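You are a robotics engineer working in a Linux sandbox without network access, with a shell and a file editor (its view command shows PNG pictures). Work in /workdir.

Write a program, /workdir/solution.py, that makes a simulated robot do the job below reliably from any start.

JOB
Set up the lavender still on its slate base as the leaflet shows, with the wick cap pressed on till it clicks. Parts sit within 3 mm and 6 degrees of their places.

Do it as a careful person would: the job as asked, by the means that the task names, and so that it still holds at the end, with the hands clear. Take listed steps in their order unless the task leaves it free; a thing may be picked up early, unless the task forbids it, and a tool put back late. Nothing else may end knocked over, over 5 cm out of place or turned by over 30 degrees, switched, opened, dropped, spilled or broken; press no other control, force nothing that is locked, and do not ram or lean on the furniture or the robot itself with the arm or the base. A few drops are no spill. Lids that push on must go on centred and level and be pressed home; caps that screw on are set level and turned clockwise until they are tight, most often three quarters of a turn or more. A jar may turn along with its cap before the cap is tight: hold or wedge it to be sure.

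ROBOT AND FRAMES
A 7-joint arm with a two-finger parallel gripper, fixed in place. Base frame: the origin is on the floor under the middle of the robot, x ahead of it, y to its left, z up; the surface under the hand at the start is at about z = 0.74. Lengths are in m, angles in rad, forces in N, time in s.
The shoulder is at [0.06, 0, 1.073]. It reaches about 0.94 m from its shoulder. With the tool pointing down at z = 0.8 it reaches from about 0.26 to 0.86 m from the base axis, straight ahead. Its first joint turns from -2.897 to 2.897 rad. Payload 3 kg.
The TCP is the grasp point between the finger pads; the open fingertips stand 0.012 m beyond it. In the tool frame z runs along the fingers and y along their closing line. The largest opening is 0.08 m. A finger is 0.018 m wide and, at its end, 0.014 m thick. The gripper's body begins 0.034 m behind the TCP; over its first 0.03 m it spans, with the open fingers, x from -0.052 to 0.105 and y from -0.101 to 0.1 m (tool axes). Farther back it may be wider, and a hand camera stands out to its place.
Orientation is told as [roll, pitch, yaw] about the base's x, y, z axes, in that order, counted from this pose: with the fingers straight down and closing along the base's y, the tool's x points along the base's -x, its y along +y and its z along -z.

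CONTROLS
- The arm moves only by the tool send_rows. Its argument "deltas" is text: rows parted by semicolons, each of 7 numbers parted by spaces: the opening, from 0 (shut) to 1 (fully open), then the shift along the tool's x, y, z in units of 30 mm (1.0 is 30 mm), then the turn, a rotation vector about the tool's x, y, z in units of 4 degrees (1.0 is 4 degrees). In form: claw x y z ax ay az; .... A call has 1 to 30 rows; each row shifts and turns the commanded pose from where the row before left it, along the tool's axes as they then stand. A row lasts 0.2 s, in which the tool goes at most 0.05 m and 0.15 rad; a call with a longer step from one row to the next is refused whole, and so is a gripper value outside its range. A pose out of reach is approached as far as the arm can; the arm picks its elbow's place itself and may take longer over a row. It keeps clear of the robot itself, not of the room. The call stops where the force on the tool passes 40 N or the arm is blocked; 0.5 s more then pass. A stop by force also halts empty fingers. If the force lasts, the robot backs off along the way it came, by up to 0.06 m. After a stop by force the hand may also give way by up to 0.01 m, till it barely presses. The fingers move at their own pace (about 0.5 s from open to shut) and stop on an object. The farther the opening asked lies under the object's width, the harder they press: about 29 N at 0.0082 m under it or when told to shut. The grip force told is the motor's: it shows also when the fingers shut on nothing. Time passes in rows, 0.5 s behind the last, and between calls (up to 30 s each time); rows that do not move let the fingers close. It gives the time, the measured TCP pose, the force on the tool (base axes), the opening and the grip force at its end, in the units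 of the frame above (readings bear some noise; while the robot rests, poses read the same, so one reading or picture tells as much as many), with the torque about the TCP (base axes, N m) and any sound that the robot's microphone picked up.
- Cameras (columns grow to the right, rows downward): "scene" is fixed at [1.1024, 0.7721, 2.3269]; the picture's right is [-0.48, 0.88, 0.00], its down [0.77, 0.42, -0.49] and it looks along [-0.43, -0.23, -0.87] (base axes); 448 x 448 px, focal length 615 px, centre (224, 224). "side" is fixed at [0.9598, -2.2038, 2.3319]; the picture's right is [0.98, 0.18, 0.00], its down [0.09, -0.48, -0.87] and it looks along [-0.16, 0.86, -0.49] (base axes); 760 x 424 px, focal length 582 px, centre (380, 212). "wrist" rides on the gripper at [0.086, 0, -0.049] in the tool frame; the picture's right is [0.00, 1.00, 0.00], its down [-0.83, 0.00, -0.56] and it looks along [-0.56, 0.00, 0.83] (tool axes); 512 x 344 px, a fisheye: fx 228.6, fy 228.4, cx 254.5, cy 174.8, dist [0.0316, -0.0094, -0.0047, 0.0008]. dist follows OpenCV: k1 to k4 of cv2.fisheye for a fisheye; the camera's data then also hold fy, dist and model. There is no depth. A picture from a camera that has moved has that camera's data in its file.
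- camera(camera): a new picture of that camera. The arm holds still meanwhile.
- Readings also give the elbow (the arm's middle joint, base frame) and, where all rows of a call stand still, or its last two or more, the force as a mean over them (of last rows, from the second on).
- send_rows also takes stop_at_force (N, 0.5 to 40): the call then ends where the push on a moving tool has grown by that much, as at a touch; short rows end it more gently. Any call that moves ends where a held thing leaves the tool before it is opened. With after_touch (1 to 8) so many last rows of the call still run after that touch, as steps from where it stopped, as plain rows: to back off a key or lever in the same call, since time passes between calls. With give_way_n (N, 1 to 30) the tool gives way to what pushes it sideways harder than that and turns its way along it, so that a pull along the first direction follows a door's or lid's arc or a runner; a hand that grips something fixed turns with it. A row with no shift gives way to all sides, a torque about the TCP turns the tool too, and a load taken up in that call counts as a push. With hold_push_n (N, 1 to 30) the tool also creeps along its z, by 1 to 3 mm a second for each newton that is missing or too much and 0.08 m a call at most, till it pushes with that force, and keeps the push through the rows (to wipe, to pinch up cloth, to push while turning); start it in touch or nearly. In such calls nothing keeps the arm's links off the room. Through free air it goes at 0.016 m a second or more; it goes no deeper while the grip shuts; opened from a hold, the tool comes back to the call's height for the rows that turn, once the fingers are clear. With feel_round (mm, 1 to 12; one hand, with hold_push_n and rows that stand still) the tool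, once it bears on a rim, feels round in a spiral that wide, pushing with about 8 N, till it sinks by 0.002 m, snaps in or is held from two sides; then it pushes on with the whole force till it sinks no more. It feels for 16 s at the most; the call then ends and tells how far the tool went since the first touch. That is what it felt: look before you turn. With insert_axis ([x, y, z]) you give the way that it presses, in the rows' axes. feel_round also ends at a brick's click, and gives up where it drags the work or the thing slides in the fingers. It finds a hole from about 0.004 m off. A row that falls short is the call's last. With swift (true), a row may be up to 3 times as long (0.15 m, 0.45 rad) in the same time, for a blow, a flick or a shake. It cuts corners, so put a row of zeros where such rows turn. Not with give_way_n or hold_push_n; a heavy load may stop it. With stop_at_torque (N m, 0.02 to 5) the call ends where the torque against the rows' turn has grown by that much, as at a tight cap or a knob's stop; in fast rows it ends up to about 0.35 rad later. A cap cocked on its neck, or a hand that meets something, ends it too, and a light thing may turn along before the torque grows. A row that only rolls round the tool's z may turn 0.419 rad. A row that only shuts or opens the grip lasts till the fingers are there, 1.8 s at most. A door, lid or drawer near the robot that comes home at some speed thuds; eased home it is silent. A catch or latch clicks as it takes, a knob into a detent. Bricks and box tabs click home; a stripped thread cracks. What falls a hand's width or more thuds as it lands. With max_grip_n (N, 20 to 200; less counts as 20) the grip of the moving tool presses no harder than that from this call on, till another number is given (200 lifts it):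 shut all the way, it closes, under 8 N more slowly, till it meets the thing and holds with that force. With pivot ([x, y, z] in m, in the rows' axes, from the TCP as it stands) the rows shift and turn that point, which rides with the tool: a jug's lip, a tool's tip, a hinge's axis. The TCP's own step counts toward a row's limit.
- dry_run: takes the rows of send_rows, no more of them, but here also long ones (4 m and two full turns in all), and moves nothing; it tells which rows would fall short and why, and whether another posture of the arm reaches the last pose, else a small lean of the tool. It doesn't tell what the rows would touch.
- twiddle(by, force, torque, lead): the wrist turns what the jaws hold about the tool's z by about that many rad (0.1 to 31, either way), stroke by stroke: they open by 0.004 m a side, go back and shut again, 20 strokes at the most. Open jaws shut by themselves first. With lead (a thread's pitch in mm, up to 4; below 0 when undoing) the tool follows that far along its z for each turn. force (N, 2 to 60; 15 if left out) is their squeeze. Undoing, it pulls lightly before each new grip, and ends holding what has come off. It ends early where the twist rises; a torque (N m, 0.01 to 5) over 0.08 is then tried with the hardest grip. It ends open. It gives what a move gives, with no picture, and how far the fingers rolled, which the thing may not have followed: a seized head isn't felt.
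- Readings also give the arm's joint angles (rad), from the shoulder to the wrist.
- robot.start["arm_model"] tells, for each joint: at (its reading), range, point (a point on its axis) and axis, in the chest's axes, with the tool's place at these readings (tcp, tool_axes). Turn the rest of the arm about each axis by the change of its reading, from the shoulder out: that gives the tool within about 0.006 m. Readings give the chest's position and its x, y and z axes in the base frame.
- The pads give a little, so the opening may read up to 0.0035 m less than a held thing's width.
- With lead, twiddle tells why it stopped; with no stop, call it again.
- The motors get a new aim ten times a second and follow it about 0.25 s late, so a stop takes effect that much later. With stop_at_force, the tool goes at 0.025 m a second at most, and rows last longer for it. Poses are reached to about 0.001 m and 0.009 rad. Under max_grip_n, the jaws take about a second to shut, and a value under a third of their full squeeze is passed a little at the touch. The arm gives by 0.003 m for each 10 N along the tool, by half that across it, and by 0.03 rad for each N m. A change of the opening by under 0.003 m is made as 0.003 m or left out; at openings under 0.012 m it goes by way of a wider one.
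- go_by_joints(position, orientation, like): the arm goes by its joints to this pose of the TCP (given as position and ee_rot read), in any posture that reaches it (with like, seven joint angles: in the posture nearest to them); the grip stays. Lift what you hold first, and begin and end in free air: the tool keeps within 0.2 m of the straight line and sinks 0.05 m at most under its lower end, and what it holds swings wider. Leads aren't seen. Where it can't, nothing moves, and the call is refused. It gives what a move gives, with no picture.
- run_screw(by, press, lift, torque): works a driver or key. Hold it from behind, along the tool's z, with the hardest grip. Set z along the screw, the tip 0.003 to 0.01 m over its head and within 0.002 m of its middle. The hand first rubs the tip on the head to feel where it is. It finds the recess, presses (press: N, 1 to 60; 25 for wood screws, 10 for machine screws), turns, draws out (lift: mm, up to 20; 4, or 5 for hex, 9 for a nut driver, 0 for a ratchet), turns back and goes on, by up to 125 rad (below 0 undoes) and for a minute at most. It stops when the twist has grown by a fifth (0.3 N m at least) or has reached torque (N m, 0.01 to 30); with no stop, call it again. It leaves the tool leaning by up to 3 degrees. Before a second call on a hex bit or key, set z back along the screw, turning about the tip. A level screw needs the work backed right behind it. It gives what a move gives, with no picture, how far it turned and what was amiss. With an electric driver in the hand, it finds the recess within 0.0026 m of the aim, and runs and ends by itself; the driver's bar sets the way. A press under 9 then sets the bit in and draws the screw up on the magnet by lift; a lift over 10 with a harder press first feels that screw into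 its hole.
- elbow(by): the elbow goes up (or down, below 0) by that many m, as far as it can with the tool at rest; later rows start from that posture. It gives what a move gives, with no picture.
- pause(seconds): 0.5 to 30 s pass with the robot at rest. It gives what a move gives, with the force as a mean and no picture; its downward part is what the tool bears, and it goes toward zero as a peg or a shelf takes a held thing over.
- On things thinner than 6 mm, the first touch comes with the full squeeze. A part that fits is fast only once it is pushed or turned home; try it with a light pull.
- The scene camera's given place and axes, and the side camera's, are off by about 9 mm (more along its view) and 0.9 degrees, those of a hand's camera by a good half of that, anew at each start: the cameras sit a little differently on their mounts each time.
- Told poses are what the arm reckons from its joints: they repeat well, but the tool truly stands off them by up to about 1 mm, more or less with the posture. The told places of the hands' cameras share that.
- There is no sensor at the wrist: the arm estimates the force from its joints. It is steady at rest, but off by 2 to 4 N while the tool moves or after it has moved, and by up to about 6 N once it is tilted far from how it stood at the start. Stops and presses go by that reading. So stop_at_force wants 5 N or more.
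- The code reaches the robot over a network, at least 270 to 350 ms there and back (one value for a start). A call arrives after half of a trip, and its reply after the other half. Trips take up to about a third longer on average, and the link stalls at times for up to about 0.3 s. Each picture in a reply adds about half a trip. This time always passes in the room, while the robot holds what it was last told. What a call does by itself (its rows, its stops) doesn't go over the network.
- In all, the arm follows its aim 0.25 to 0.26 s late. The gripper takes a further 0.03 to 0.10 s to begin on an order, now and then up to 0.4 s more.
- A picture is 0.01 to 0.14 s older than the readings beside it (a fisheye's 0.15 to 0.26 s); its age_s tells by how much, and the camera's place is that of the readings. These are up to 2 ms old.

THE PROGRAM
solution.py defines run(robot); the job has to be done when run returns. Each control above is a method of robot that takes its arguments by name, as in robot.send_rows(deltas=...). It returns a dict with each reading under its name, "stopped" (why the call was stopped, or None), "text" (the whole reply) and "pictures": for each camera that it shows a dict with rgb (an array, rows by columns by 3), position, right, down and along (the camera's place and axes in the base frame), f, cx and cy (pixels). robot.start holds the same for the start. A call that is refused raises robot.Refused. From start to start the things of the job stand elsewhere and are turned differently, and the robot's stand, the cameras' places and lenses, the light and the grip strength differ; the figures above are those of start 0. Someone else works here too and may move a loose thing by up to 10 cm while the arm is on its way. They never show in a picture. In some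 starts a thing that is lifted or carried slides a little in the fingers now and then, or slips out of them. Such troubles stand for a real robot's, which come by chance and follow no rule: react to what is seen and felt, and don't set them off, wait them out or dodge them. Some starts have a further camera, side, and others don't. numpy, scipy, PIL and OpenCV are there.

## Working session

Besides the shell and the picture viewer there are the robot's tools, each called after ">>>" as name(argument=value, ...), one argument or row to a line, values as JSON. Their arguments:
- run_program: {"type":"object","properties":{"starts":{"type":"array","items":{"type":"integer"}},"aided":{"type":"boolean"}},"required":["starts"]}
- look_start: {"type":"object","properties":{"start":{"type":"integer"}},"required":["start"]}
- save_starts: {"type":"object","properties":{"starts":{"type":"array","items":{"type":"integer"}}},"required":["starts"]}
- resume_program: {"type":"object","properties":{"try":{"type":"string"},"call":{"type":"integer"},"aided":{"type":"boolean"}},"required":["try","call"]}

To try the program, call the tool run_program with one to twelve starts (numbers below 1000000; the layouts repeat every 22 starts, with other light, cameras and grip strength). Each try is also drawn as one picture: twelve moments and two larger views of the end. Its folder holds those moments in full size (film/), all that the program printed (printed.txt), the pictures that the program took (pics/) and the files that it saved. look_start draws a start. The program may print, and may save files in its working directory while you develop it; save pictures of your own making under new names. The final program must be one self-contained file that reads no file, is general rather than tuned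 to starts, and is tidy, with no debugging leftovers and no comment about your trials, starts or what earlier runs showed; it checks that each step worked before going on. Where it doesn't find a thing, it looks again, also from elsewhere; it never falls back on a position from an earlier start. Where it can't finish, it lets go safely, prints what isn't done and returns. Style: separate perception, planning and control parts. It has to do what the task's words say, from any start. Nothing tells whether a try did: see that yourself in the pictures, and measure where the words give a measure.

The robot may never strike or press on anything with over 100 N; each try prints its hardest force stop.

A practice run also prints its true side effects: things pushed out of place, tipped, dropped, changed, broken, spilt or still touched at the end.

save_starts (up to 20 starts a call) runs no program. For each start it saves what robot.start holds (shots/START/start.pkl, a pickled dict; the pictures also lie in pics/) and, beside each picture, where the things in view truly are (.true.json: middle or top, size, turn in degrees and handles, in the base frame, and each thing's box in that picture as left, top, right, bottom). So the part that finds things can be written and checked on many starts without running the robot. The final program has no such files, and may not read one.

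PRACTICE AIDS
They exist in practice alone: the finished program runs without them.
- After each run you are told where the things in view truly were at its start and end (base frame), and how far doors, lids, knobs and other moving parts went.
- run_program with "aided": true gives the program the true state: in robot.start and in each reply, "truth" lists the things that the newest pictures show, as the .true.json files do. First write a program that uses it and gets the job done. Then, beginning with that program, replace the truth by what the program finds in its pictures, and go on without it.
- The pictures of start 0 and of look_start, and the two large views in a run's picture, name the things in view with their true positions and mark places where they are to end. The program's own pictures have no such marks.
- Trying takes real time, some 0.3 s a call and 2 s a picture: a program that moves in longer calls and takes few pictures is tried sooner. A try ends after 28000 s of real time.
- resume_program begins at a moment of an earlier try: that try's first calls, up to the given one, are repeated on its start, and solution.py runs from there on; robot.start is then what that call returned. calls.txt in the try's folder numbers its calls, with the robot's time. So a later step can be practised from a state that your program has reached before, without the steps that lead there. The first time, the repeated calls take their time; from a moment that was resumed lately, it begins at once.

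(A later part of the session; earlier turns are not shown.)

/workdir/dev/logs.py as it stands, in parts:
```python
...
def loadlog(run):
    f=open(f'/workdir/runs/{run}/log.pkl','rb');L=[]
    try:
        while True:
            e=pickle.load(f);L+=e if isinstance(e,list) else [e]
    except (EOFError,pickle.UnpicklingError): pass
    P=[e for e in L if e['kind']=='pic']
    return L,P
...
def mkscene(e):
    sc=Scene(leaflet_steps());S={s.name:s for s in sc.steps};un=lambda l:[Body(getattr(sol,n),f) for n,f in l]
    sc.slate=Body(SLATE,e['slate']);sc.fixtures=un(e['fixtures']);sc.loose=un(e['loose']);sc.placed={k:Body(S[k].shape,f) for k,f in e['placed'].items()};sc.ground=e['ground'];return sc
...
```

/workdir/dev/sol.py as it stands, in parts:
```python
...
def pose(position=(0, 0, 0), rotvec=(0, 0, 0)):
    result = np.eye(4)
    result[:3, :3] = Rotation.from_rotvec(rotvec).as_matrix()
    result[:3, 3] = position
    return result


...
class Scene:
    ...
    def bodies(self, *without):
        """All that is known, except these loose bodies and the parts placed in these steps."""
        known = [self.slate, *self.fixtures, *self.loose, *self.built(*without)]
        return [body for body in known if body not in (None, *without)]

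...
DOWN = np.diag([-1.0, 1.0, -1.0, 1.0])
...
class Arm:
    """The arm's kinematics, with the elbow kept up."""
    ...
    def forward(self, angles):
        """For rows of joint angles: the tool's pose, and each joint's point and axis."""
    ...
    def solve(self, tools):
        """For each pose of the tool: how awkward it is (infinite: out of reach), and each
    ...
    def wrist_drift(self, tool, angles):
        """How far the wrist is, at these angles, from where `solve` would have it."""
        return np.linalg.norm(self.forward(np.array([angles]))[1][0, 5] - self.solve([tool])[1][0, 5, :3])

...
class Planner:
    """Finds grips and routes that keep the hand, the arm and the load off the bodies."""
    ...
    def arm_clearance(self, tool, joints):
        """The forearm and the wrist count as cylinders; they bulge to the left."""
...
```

```bash
cd /workdir/runs; cat > ../dev/lg.sh <<'E'
# usage: lg.sh run first last
grep -n -v -E "^   |^slate|^state|^round|^shut|^cal|^before" /workdir/runs/$1/log.txt | sed -e 's/seated_shown/s/; s/free_shown/f/; s/ held=[^k]*kept/ kept/; s/ was=[^q]*quality/ q/; s/\.0\([],]\)/\1/g; s/, /,/g' | sed -n "$2,$3p" | cut -c1-${4:-190}
E
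sh ../dev/lg.sh 014_start14 1 26; grep -h elbow 014_start9/log.txt | head -5 | cut -c1-250; grep -c elbow 014_*/log.txt
```

```text
44:scene placed 0 missing ['wick cap'] 
77:scene placed 0 missing ['wick cap'] 
103:scene placed 0 missing [] 
109:look [burner] body=[268.7,308.9,740.8]/[0,0,0] q=0.85 grip=[0,0,20.8]/[-0,-172,-0] cost=2.62 to=burner
118:drop [burner] name=BURNER at=[268.4,309,826.6]/[0,-0.1,60] k=0 n=12
120:trouble [burner] what=a part slipped out of the fingers tool=[268.2,308.7,847.6]/[86.5,-149.5,6]
147:doubt [burner] shape=CAP body=[541.4,637.3,740.8]/[0,0,0] quality=0.389
148:stray [burner] shape=BURNER body=[267.1,307.3,740.8]/[0,0,0] quality=0.843 middle=[400,400]
149:scene placed 0 missing ['burner'] 
152:trouble [burner] what=the burner is missing tool=[678.8,43.6,1051.3]/[-6.7,179.8,-0.2]
166:stray [burner] shape=BURNER body=[261.5,309.5,740.8]/[0,0,0] quality=0.347 middle=[678.8,43.6,1051.3]
167:scene placed 0 missing ['burner'] 
200:doubt [burner] shape=CAP body=[541.4,637.3,740.8]/[0,0,0] quality=0.476
201:stray [burner] shape=BURNER body=[266.9,306.9,740.8]/[0,0,0] quality=0.79 middle=[400,400]
202:scene placed 0 missing ['burner'] 
205:trouble [burner] what=the burner is missing tool=[661.9,150.1,1049]/[82.1,-160.1,-0.5]
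219:stray [burner] shape=BURNER body=[262.3,307.9,740.8]/[0,0,0] quality=0.369 middle=[661.9,150.1,1049]
220:scene placed 0 missing ['burner'] 
254:doubt [burner] shape=CAP body=[541.4,637.3,740.8]/[0,0,0] quality=0.499
255:stray [burner] shape=BURNER body=[267.1,306.9,740.8]/[0,0,0] quality=0.809 middle=[400,400]
256:scene placed 0 missing ['burner'] 
259:trouble [burner] what=the burner is missing tool=[678.5,-43.2,1051.1]/[67.2,166.7,-0.2]
272:stray [burner] shape=BURNER body=[261.9,308.5,740.8]/[0,0,0] quality=0.388 middle=[678.5,-43.2,1051.1]
273:scene placed 0 missing ['burner'] 
307:doubt [burner] shape=CAP body=[541.4,637.3,740.8]/[0,0,0] quality=0.474
308:stray [burner] shape=BURNER body=[266.9,307.3,740.8]/[0,0,0] quality=0.811 middle=[400,400]
   c10 t15.7 n0 {'elbow': [0.911, -0.452, 0.328, 2.564, 0.169, 1.012, -0.133]} p[0.1845, 0.3805, 1.0508] F[0.7, 0.2, -0.5] w0.0801 g0.0 out of reach, approached as far as the arm can: row 1
   c13 t20.4 n0 {'elbow': [1.381, -0.445, 0.281, 2.567, 0.147, 1.007, -0.119]} p[0.0184, 0.3982, 1.0499] F[0.4, -0.9, -2.6] w0.0801 g0.1 out of reach, approached as far as the arm can: row 1
   c33 t83.0 n0 {'elbow': [0.651, 0.529, 0.368, 1.866, -0.284, 0.668, -1.321]} p[0.4205, 0.5567, 0.8997] F[0.7, 0.3, -0.6] w0.0801 g0.1 out of reach, approached as far as the arm can: row 1
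   c36 t89.8 n0 {'elbow': [0.534, 0.559, 0.499, 1.859, -0.405, 0.689, -2.74]} p[0.4211, 0.5568, 0.9005] F[0.6, 0.7, -1.4] w0.0801 g0.1 out of reach, approached as far as the arm can: row 1
   c40 t125.3 n0 {'elbow': [0.702, 0.661, 0.351, 1.574, -0.188, 1.112, -2.899]} p[0.4204, 0.5568, 0.8993] F[1.6, -0.2, 0.2] w0.0539 g0.0 out of reach, approached as far as the arm can: row 1
014_start13/log.txt:29
014_start14/log.txt:129
014_start15/log.txt:214
014_start2/log.txt:227
014_start6/log.txt:90
014_start7/log.txt:55
014_start8/log.txt:27
014_start9/log.txt:23
```

```bash
cd /workdir/runs; sh ../dev/lg.sh 014_start6 1 400 | grep -n -v -E "^[0-9]+:(look|load|sunk|measure|pushed|pressed)|scene placed" | cut -d: -f2- | grep -v -E "inspect.*off=0\.[0-6]" | head -40; echo; sh ../dev/lg.sh 014_start6 1 400 | grep -A22 -m1 "look \[pipe" 
```

```text
94:trouble [beaker] what=a part slipped out of the fingers tool=[285.7,489.3,829.7]/[171.2,-55.5,-0.2]
108:stray [beaker] shape=BEAKER body=[292,496.5,741.8]/[0,0,0] quality=0.784 middle=[285.7,489.3,829.7]
326:trouble [leg 5] what=the leg 5 may sit high tool=[472.1,462.1,860.8]/[-18.6,-178.5,0.4]
399:trouble [flame ring] what=a part slipped out of the fingers tool=[307.4,654.8,802.2]/[106.3,-145.2,-0.6]
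417:stray [flame ring] shape=RING body=[262.5,669.4,741.8]/[0,0,72.1] quality=0.799 middle=[307.4,654.8,802.2]
435:drop [flame ring] name=RING at=[292.3,653.2,850.8]/[-0,-0,-47.9] k=2 n=11
437:trouble [flame ring] what=a part slipped out of the fingers tool=[337.2,638.4,867]/[-106.1,145.2,0.4]
456:stray [flame ring] shape=RING body=[262.3,669.5,741.8]/[0,0,71.9] quality=0.811 middle=[337.2,638.4,867]
752:trouble [pipe] what=the pipe may sit high tool=[470.2,467.4,1023.6]/[-129.3,60.7,24.3]
769:inspect [pipe] name=pipe s=0.423 f=0.524 off=1.72 part=[-3.4,3.6,2.5]/[0.5,0.2,-0.2]
770:inspect [pipe] name=head s=0.351 f=0.728 off=1.6 part=[4.2,-1.7,0.4]/[0.6,0.2,107.8]
771:inspect [pipe] name=coil s=0.399 f=0.503 off=2.33 part=[-6.5,0.6,-0]/[-0,-0.7,-0.8]
772:inspect [pipe] name=bucket s=0.42 f=0.876 off=1.29 part=[-3.4,1.6,0.1]/[-0.3,-0.1,179.9]
774:doubt [pipe] shape=PIPE body=[469.6,506,902.3]/[0.5,-0,-48.2] quality=0.163
775:doubt [pipe] shape=HEAD body=[422.2,550.7,924.3]/[0.6,-0,59.9] quality=0.487
776:doubt [pipe] shape=COIL body=[514,452.5,827.8]/[-0.3,-0.6,-48.7] quality=0.372
777:stray [pipe] shape=PIPE body=[437.2,820.9,753.8]/[0,0,-81.2] quality=0.165 middle=[469.4,501.2,899.8]
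806:doubt [pipe] shape=COIL body=[514,452.5,827.8]/[-0.3,-0.6,-48.7] quality=0.335
807:stray [pipe] shape=PIPE body=[237.6,546.1,764.8]/[70.7,-61,-64.3] quality=0.152 middle=[400,400]
819:trouble [bucket] what=the fingers didn't get hold of a part tool=[423.4,549.4,1090.3]/[106,-145.5,-0.8]
832:doubt [bucket] shape=HEAD body=[422.4,550.8,924.3]/[0.6,-0,59.9] quality=0.43
833:doubt [bucket] shape=COIL body=[514,452.5,827.8]/[-0.3,-0.6,-48.7] quality=0.339
834:stray [bucket] shape=PIPE body=[226.1,607.1,764.8]/[-32.1,-104.7,110.3] quality=0.149 middle=[422.6,550.6,954.3]
861:doubt [bucket] shape=COIL body=[514,452.5,827.8]/[-0.3,-0.6,-48.7] quality=0.331
862:stray [bucket] shape=PIPE body=[527.1,623.5,746.8]/[-12.9,117.3,-123.6] quality=0.351 middle=[400,400]
874:doubt [bucket] shape=STAND body=[442.5,826.9,753.8]/[0,0,-71.1] quality=0.435
876:doubt [bucket] shape=HEAD body=[422.4,550.8,924.3]/[0.6,-0,59.9] quality=0.443
877:doubt [bucket] shape=COIL body=[514,452.5,827.8]/[-0.3,-0.6,-48.7] quality=0.322
878:stray [bucket] shape=PIPE body=[449.5,825.4,753.8]/[0,0,-61.9] quality=0.2 middle=[538.9,570.5,749.7]
888:stray [bucket] shape=PIPE body=[382.6,820.4,746.8]/[70.7,61,64.3] quality=0.149 middle=[449.5,825.4,808.1]
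927:stray [bucket] shape=HEAD body=[579.4,220,741.8]/[0,0,60] quality=0.763 middle=[580,220,741.8]
928:stray [bucket] shape=PIPE body=[531.9,94.2,746.8]/[86.2,-14.2,-15] quality=0.205 middle=[580,220,741.8]
940:stray [bucket] shape=PIPE body=[701.4,175.2,746.8]/[61.8,-74.7,-78.7] quality=0.11 middle=[514.5,42.8,749.7]
967:inspect [bucket] name=cartridge s=0.355 f=0.669 off=2.17 part=[6.3,0.2,-0.2]/[1,0.4,108]
969:doubt [bucket] shape=COIL body=[514,452.5,827.8]/[-0.3,-0.6,-48.7] quality=0.39
970:stray [bucket] shape=PIPE body=[215.3,580.7,764.8]/[-29.2,-106.9,112.6] quality=0.16 middle=[400,400]
982:trouble [bucket] what=the fingers didn't get hold of a part tool=[580.2,219.2,897.1]/[34.1,-160.5,4.9]
995:stray [bucket] shape=PIPE body=[493.8,86.6,746.8]/[86.8,-6.6,-6.9] quality=0.191 middle=[580.1,219.6,771.8]
1007:stray [bucket] shape=PIPE body=[508.1,70.5,746.8]/[-23.2,-111,117] quality=0.118 middle=[485.7,33,749.7]
1035:doubt [bucket] shape=COIL body=[514,452.5,827.8]/[-0.3,-0.6,-48.7] quality=0.353

728:look [pipe] body=[442.4,827.2,753.8]/[0,0,-71.4] q=0.766 grip=[30.5,0,70.9]/[-150,2.8,43] cost=9.63 to=pipe
739:load [pipe] kept=0.729 merit=0.729 slid=[-0.4,-0.2,-0.6]/[0.2,0.3,-0.4] most=0.996
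745:sunk [pipe] proud=3.25 miss=[0.8,0.9,3.3]
747:load [pipe] kept=0.545 merit=0.545 slid=[0.2,-0.2,0.3]/[-0.1,-0.3,-0.2] most=0.688
749:pushed [pipe] proud=2.52
752:trouble [pipe] what=the pipe may sit high tool=[470.2,467.4,1023.6]/[-129.3,60.7,24.3]
769:inspect [pipe] name=pipe s=0.423 f=0.524 off=1.72 part=[-3.4,3.6,2.5]/[0.5,0.2,-0.2]
770:inspect [pipe] name=head s=0.351 f=0.728 off=1.6 part=[4.2,-1.7,0.4]/[0.6,0.2,107.8]
771:inspect [pipe] name=coil s=0.399 f=0.503 off=2.33 part=[-6.5,0.6,-0]/[-0,-0.7,-0.8]
772:inspect [pipe] name=bucket s=0.42 f=0.876 off=1.29 part=[-3.4,1.6,0.1]/[-0.3,-0.1,179.9]
773:inspect [pipe] name=drop ring s=0.675 f=0.637 off=0.168 part=[-0.5,-0.2,0.1]/[-0,-0,120.4]
774:doubt [pipe] shape=PIPE body=[469.6,506,902.3]/[0.5,-0,-48.2] quality=0.163
775:doubt [pipe] shape=HEAD body=[422.2,550.7,924.3]/[0.6,-0,59.9] quality=0.487
776:doubt [pipe] shape=COIL body=[514,452.5,827.8]/[-0.3,-0.6,-48.7] quality=0.372
777:stray [pipe] shape=PIPE body=[437.2,820.9,753.8]/[0,0,-81.2] quality=0.165 middle=[469.4,501.2,899.8]
778:scene placed 14 missing ['pipe'] COIL[0.514,0.453,0.871]t1
805:inspect [pipe] name=drop ring s=0.692 f=0.678 off=0.162 part=[-0.4,0.3,0.1]/[-0.1,-0,119.9]
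806:doubt [pipe] shape=COIL body=[514,452.5,827.8]/[-0.3,-0.6,-48.7] quality=0.335
807:stray [pipe] shape=PIPE body=[237.6,546.1,764.8]/[70.7,-61,-64.3] quality=0.152 middle=[400,400]
808:scene placed 14 missing ['pipe'] COIL[0.514,0.453,0.871]t1
814:look [bucket] body=[422.4,550.8,924.3]/[0.6,-0,59.9] q=0.42 grip=[0,0,60]/[0,180,0] cost=0.0551 to=None
819:trouble [bucket] what=the fingers didn't get hold of a part tool=[423.4,549.4,1090.3]/[106,-145.5,-0.8]
831:inspect [bucket] name=drop ring s=0.693 f=0.684 off=0.222 part=[-0.6,-0.1,0.1]/[-0,-0,120.2]
```

```bash
cd /workdir/runs; sed -n '728,768p' 014_start6/log.txt | cut -c1-200; grep -E "^measure" 014_start6/log.txt | tail -8 | cut -c1-120
```

```text
look [pipe] body=[442.4, 827.2, 753.8]/[0.0, 0.0, -71.4] was=[442.8, 827.2, 753.8]/[0.0, 0.0, -71.4] quality=0.766 grip=[30.5, 0.0, 70.9]/[-150.0, 2.8, 43.0] cost=9.63 to=pipe
   c480 t1035.4 n3  p[0.4314, 0.7946, 0.8761] F[-1.4, 2.1, -0.6] w0.0241 g0.1 the wrist leant on something, up to 20 N | stops so far: 1 | stopped in row 3: the arm was blocked; the commanded pose is 
   c481 t1037.6 n1 {'stop_at_force': 8} p[0.444, 0.797, 0.8454] F[1.3, 1.8, -0.8] w0.0241 g0.0 stops so far: 1
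   c482 t1039.2 n1 {'stop_at_force': 8} p[0.449, 0.7984, 0.8326] F[-0.6, 1.9, -1.6] w0.0241 g0.0 stops so far: 1
   c483 t1040.4 n1 {'stop_at_force': 8} p[0.4519, 0.798, 0.8247] F[0.0, 2.3, -1.2] w0.0241 g0.1 stops so far: 1
   c484 t1042.4 n4  p[0.4517, 0.7982, 0.8249] F[0.4, 2.8, -1.3] w0.0086 g42.7 mean force: [0.35, 2.66, -1.31] | stops so far: 1
   pic 111 take 442MB
shut [pipe] held=[10.5, 31.1, 70.0]/[150.2, -3.0, -42.8] shown=0.569
   c486 t1045.6 n9  p[0.4515, 0.7982, 0.8854] F[-0.3, 1.8, -2.2] w0.0086 g42.1 mean force: [-0.42, 1.71, -1.99] | stops so far: 1
   c487 t1051.2 n23  p[0.4912, 0.4782, 1.0139] F[1.1, 0.7, -0.7] w0.0086 g41.7 mean force: [1.24, 0.64, -0.78] | stops so far: 1
   pic 112 check_load 442MB
load [pipe] held=[10.5, 31.4, 70.0]/[150.2, -3.0, -42.8] kept=0.729 merit=0.729 slid=[-0.4, -0.2, -0.6]/[0.2, 0.3, -0.4] most=0.996
slate [pipe] slate=[469.4, 501.2, 741.8]/[0.0, 0.0, -47.9] was=[469.3, 501.1, 741.8]/[0.0, 0.0, -47.9] shown=0.894
   c489 t1053.4 n1 {'stop_at_force': 8} p[0.4899, 0.4789, 1.0014] F[1.1, 1.2, -0.7] w0.0086 g42.2 stops so far: 1
   c490 t1054.6 n1 {'stop_at_force': 8} p[0.4892, 0.4782, 0.9924] F[1.6, -1.1, -0.8] w0.0086 g42.0 stops so far: 1
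   c491 t1055.7 n1 {'stop_at_force': 8} p[0.4898, 0.479, 0.9884] F[2.4, -1.6, -1.2] w0.0086 g42.1 stops so far: 1
   c492 t1058.0 n9 {'stop_at_force': 6} p[0.4904, 0.479, 0.9741] F[2.9, 0.3, -2.3] w0.0086 g42.7 stops so far: 1 | stopped in row 7: the force on the tool changed by as much as was asked; the commande
sunk [pipe] proud=3.25 miss=[0.8, 0.9, 3.3]
   pic 113 check_load 442MB
load [pipe] held=[10.5, 31.4, 70.0]/[150.2, -3.0, -42.8] kept=0.545 merit=0.545 slid=[0.2, -0.2, 0.3]/[-0.1, -0.3, -0.2] most=0.688
   c494 t1060.5 n4 {'hold_push_n': 10} p[0.491, 0.4791, 0.9735] F[3.6, 0.5, 9.3] w0.0086 g42.0 mean force: [3.42, 0.49, 8.79] | stops so far: 1
pushed [pipe] proud=2.52
   c495 t1062.6 n3  p[0.4908, 0.479, 0.9735] F[1.4, 1.0, -2.0] w0.0238 g0.0 mean force: [1.53, 0.78, -1.79] | stops so far: 1
   c496 t1065.5 n9  p[0.4702, 0.4674, 1.0236] F[1.3, 1.6, -1.7] w0.0238 g0.0 mean force: [1.15, 1.67, -1.5] | stops so far: 1
trouble [pipe] what=the pipe may sit high tool=[470.2, 467.4, 1023.6]/[-129.3, 60.7, 24.3]
before placed 18 missing [] 
   c497 t1068.0 n8  p[0.4703, 0.4672, 1.0637] F[-0.4, 1.6, -1.6] w0.0238 g0.0 mean force: [-0.44, 1.48, -1.39] | stops so far: 1
   c498 t1069.4 n1  p[0.4703, 0.4672, 1.0636] F[-0.3, 1.7, -1.5] w0.0796 g0.1 mean force: [-0.4, 1.63, -1.53] | stops so far: 1
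   c499 t1071.4 n0 {'elbow': [-0.497, 0.264, 1.333, 2.169, 0.545, 0.494, -1.93]} p[0.4704, 0.4676, 1.0639] F[0.8, 0.8, -1.0] w0.0796 g0.1 out of reach, approached as far as the arm can: row 1 | stops 
   c500 t1078.2 n35  p[0.4594, 0.4868, 1.0535] F[0.5, 1.7, -0.5] w0.0796 g0.1 stops so far: 1
   c501 t1080.1 n35  p[0.4591, 0.4871, 1.0535] F[0.5, 1.4, -1.0] w0.0796 g0.1 mean force: [0.65, 1.39, -1.33] | stops so far: 1
   pic 114 views_from 442MB
   c503 t1081.8 n0 {'elbow': [0.326, 0.276, 0.611, 1.822, -0.183, 1.044, 1.517]} p[0.459, 0.4872, 1.0534] F[0.5, 1.4, -1.1] w0.0796 g0.1 out of reach, approached as far as the arm can: row 1 | stops s
   c504 t1086.7 n20  p[0.4459, 0.4729, 1.0536] F[1.3, 1.8, 0.1] w0.0796 g0.1 mean force: [1.4, 1.83, 0.13] | stops so far: 1
   pic 115 views_from 442MB
   c506 t1088.5 n0 {'elbow': [0.124, 0.248, 0.819, 1.901, -0.211, 1.026, 0.143]} p[0.4458, 0.4729, 1.0536] F[1.4, 1.8, 0.2] w0.0796 g0.0 out of reach, approached as far as the arm can: row 1 | stops s
   c507 t1093.6 n21  p[0.4591, 0.4884, 1.0534] F[1.6, 2.8, 0.5] w0.0796 g0.1 mean force: [1.53, 2.78, 0.44] | stops so far: 1
   pic 116 views_from 442MB
   c509 t1096.2 n0 {'elbow': [0.574, 0.246, 0.339, 1.822, -0.094, 1.031, -1.433]} p[0.4592, 0.4884, 1.0533] F[1.9, 1.0, 0.1] w0.0796 g0.1 out of reach, approached as far as the arm can: row 1 | stops 
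   c510 t1101.4 n21  p[0.4591, 0.4884, 1.0531] F[0.7, 2.6, -0.3] w0.0796 g0.0 mean force: [0.75, 2.54, -0.44] | stops so far: 1
   pic 117 views_from 442MB
measure [drop ring] off=[-0.3, -0.0, 0.1]/[-0.0, -0.0, 120.2] shown=0.837 misfit=0.116
measure [boiler] off=[-0.5, -0.1, 0.0]/[-0.0, 0.0, 108.0] shown=0.728 misfit=0.188
measure [bucket] off=[-0.2, 0.8, 0.0]/[0.0, 0.0, -179.9] shown=0.848 misfit=0.283
measure [column] off=[-0.2, 0.2, 0.0]/[0.0, 0.0, 108.0] shown=0.8 misfit=0.0966
measure [coil] off=[0.1, 0.6, -0.0]/[0.0, -0.0, -0.2] shown=0.548 misfit=0.21
measure [cartridge] off=[1.0, -2.3, 0.0]/[-0.0, -0.0, 108.0] shown=0.591 misfit=0.836
measure [cartridge] off=[0.1, -0.7, 0.0]/[-0.0, 0.0, 108.0] shown=0.692 misfit=0.229
measure [head] off=[1.1, -0.4, 0.0]/[-0.0, 0.0, 108.0] shown=0.637 misfit=0.399
```

```bash
cd /workdir/dev; cat > k9.py <<'E'
from h6 import *
arm=Arm(st)
L,P=loadlog('014_start6');C=[e for e in L if e['kind']=='call']
T=lambda r:pose(r['position'],Rotation.from_euler('xyz',r['ee_rot']).as_rotvec())@DOWN
n=0
for a,b in zip(C,C[1:]):
    if 'elbow' in b['options'] and n<10 and b['reading']['clock']>200:
        n+=1;ra,rb=a['reading'],b['reading']
        print(np.array(ra['joint angles']),np.array(rb['joint angles']),ra['elbow'],rb['elbow'],round(arm.wrist_drift(T(ra),ra['joint angles'])*1000),round(arm.wrist_drift(T(rb),rb['joint angles'])*1000), rb['text'].count('out of reach'))
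for e in C:
    r=e['reading']
    if 1020<r['clock']<1046:
        J=np.array(r['joint angles']);_,pts,ax=arm.forward(J[None]);aw,JJ=arm.solve([T(r)])
        sc=mkscene([x for x in L if x['kind']=='state' and x.get('step')=='pipe'][0]);pl=Planner(arm,sc.level,sc.bodies())
        print(r['clock'],J,'real',pts[0,5],'model',JJ[0,5,:3],'clear real %.0f model %.0f'%(pl.arm_clearance(T(r),np.c_[pts[0],ax[0]])*1000,pl.arm_clearance(T(r),JJ[0])*1000),r['text'].split('\n')[-1][:40])
E
python k9.py
```

```text
[ 1.26  0.59 -0.22  1.81  0.17  0.77  0.33] [ 1.26  0.59 -0.22  1.81  0.17  0.77  0.33] [0.1501, 0.225, 1.292] [0.1501, 0.225, 1.292] 9 9 1
[ 1.19  0.46 -0.37  1.94  0.23  0.8   0.9 ] [ 1.19  0.46 -0.37  1.94  0.23  0.8   0.9 ] [0.1649, 0.183, 1.3231] [0.1649, 0.183, 1.3231] 13 13 1
[ 1.24  0.46 -0.43  1.94  0.26  0.79  1.23] [ 0.95  0.42 -0.11  1.95  0.07  0.77  1.36] [0.159, 0.186, 1.323] [0.1869, 0.1609, 1.3271] 15 5 1
[ 0.49  0.45  0.38  1.94 -0.22  0.79 -1.36] [ 0.49  0.45  0.38  1.94 -0.22  0.79 -1.36] [0.2289, 0.124, 1.324] [0.2289, 0.124, 1.324] 13 13 1
[ 0.27  0.51  0.62  1.94 -0.4   0.82 -2.75] [ 0.43  0.47  0.44  1.94 -0.27  0.79 -2.83] [0.2531, 0.102, 1.3159] [0.235, 0.1179, 1.322] 23 16 1
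[ 0.9   0.53  0.34  1.85 -0.28  0.66 -1.32] [ 0.9   0.53  0.34  1.85 -0.28  0.66 -1.32] [0.18, 0.194, 1.307] [0.18, 0.194, 1.307] 15 15 1
[ 0.66  0.59  0.6   1.84 -0.5   0.69 -2.69] [ 0.73  0.57  0.52  1.84 -0.42  0.67 -2.74] [0.216, 0.179, 1.2969] [0.204, 0.1841, 1.301] 28 24 1
[ 1.47  0.52 -0.33  1.86  0.26  0.65  1.24] [ 1.47  0.52 -0.33  1.86  0.26  0.65  1.24] [0.1099, 0.2211, 1.309] [0.1099, 0.2211, 1.309] 15 16 1
[ 0.75  0.54  0.44  1.85 -0.36  0.67 -2.77] [ 0.95  0.51  0.23  1.86 -0.18  0.65 -2.88] [0.202, 0.181, 1.305] [0.1749, 0.193, 1.31] 20 10 1
[ 1.2   0.63 -0.32  1.7   0.26  0.85 -0.49] [ 1.2   0.63 -0.32  1.7   0.26  0.85 -0.49] [0.1741, 0.2229, 1.2831] [0.1743, 0.223, 1.2821] 13 13 1
1027.0 [ 0.61  0.41  0.45  1.63 -0.19  1.16  0.07] real [0.38 0.48 1.25] model [0.37 0.48 1.25] clear real 30 model 30 chest axes: [[1.0, 0.0, 0.0], [0.0, 1.0,
1028.2 [ 0.61  0.41  0.45  1.63 -0.19  1.16  0.07] real [0.38 0.48 1.25] model [0.37 0.48 1.25] clear real 30 model 30 chest axes: [[1.0, 0.0, 0.0], [0.0, 1.0,
1033.5 [ 0.86  1.15  0.41  1.08 -0.6   0.3  -0.45] real [0.38 0.6  0.98] model [0.34 0.62 0.99] clear real 0 model 30 chest axes: [[1.0, 0.0, 0.0001], [0.0, 1
1035.4 [ 0.86  1.17  0.41  1.06 -0.6   0.3  -0.45] real [0.38 0.6  0.98] model [0.34 0.62 0.98] clear real 0 model 29 stopped in row 3: the arm was blocked; t
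1037.6 [ 0.87  1.28  0.42  0.94 -0.58  0.31 -0.51] real [0.39 0.61 0.95] model [0.35 0.62 0.95] clear real 0 model 16 stops so far: 1
1039.2 [ 0.88  1.33  0.42  0.88 -0.57  0.32 -0.52] real [0.39 0.61 0.94] model [0.36 0.62 0.94] clear real 0 model 11 stops so far: 1
1040.4 [ 0.88  1.36  0.43  0.84 -0.57  0.33 -0.54] real [0.39 0.61 0.93] model [0.36 0.62 0.93] clear real 0 model 7 stops so far: 1
1042.4 [ 0.88  1.36  0.43  0.84 -0.56  0.33 -0.54] real [0.39 0.61 0.93] model [0.36 0.62 0.93] clear real 0 model 8 stops so far: 1
1045.6 [ 0.85  1.21  0.44  0.96 -0.56  0.37 -0.52] real [0.39 0.61 0.99] model [0.36 0.62 0.99] clear real 0 model 17 stops so far: 1
```

```bash
cd /workdir; ls; ls dev dev/src; wc -l dev/src/*; ls runs | tail -30
```

```text
dev
pics
runs
shots
solution.py
start0
view
dev:
build.sh
cal0.py
cal1.py
e1.py
e2.py
e3.py
e4.py
ed.py
f1.py
f10.py
f11.py
f2.py
f3.py
f4.py
f5.py
f6.py
f7.py
f8.py
f9.py
g1.py
g2.py
geo.py
h1.py
h2.py
h3.py
h4.py
h5.py
h6.py
i1.py
i2.py
i3.py
i4.py
i5.py
i6.py
i7.py
i8.py
i9.py
j1.py
j2.py
j3.py
j4.py
k1.py
k2.py
k3.py
k4.py
k5.py
k6.py
k7.py
k8.py
k9.py
leaf.py
lg.sh
logs.py
mont.py
mot.py
mounts007.pkl
p2.py
prof.py
slides.py
sol.py
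src
src_v1
src_v2
t1.py
tools.py
x0.npy
x1.py
x2.py
x3.py

dev/src:
a_base.py
b1_shapes.py
b2_parts.py
c1_see.py
c2_cal.py
c3_find.py
c4_scene.py
d1_plan.py
d2_parts.py
d3_choice.py
e1_hand.py
f1_job.py
g_dev.py
   124 dev/src/a_base.py
   258 dev/src/b1_shapes.py
    84 dev/src/b2_parts.py
   152 dev/src/c1_see.py
    24 dev/src/c2_cal.py
   220 dev/src/c3_find.py
   264 dev/src/c4_scene.py
   259 dev/src/d1_plan.py
   120 dev/src/d2_parts.py
    72 dev/src/d3_choice.py
   162 dev/src/e1_hand.py
   426 dev/src/f1_job.py
    43 dev/src/g_dev.py
  2208 total
010_start7
010_start8
010_start9
011_start0
011_start5
012_start0
012_start10
012_start11
012_start3
012_start5
012_start6
013_start13
013_start14
013_start15
013_start16
013_start17
013_start18
013_start19
013_start2
013_start7
013_start8
013_start9
014_start13
014_start14
014_start15
014_start2
014_start6
014_start7
014_start8
014_start9
```

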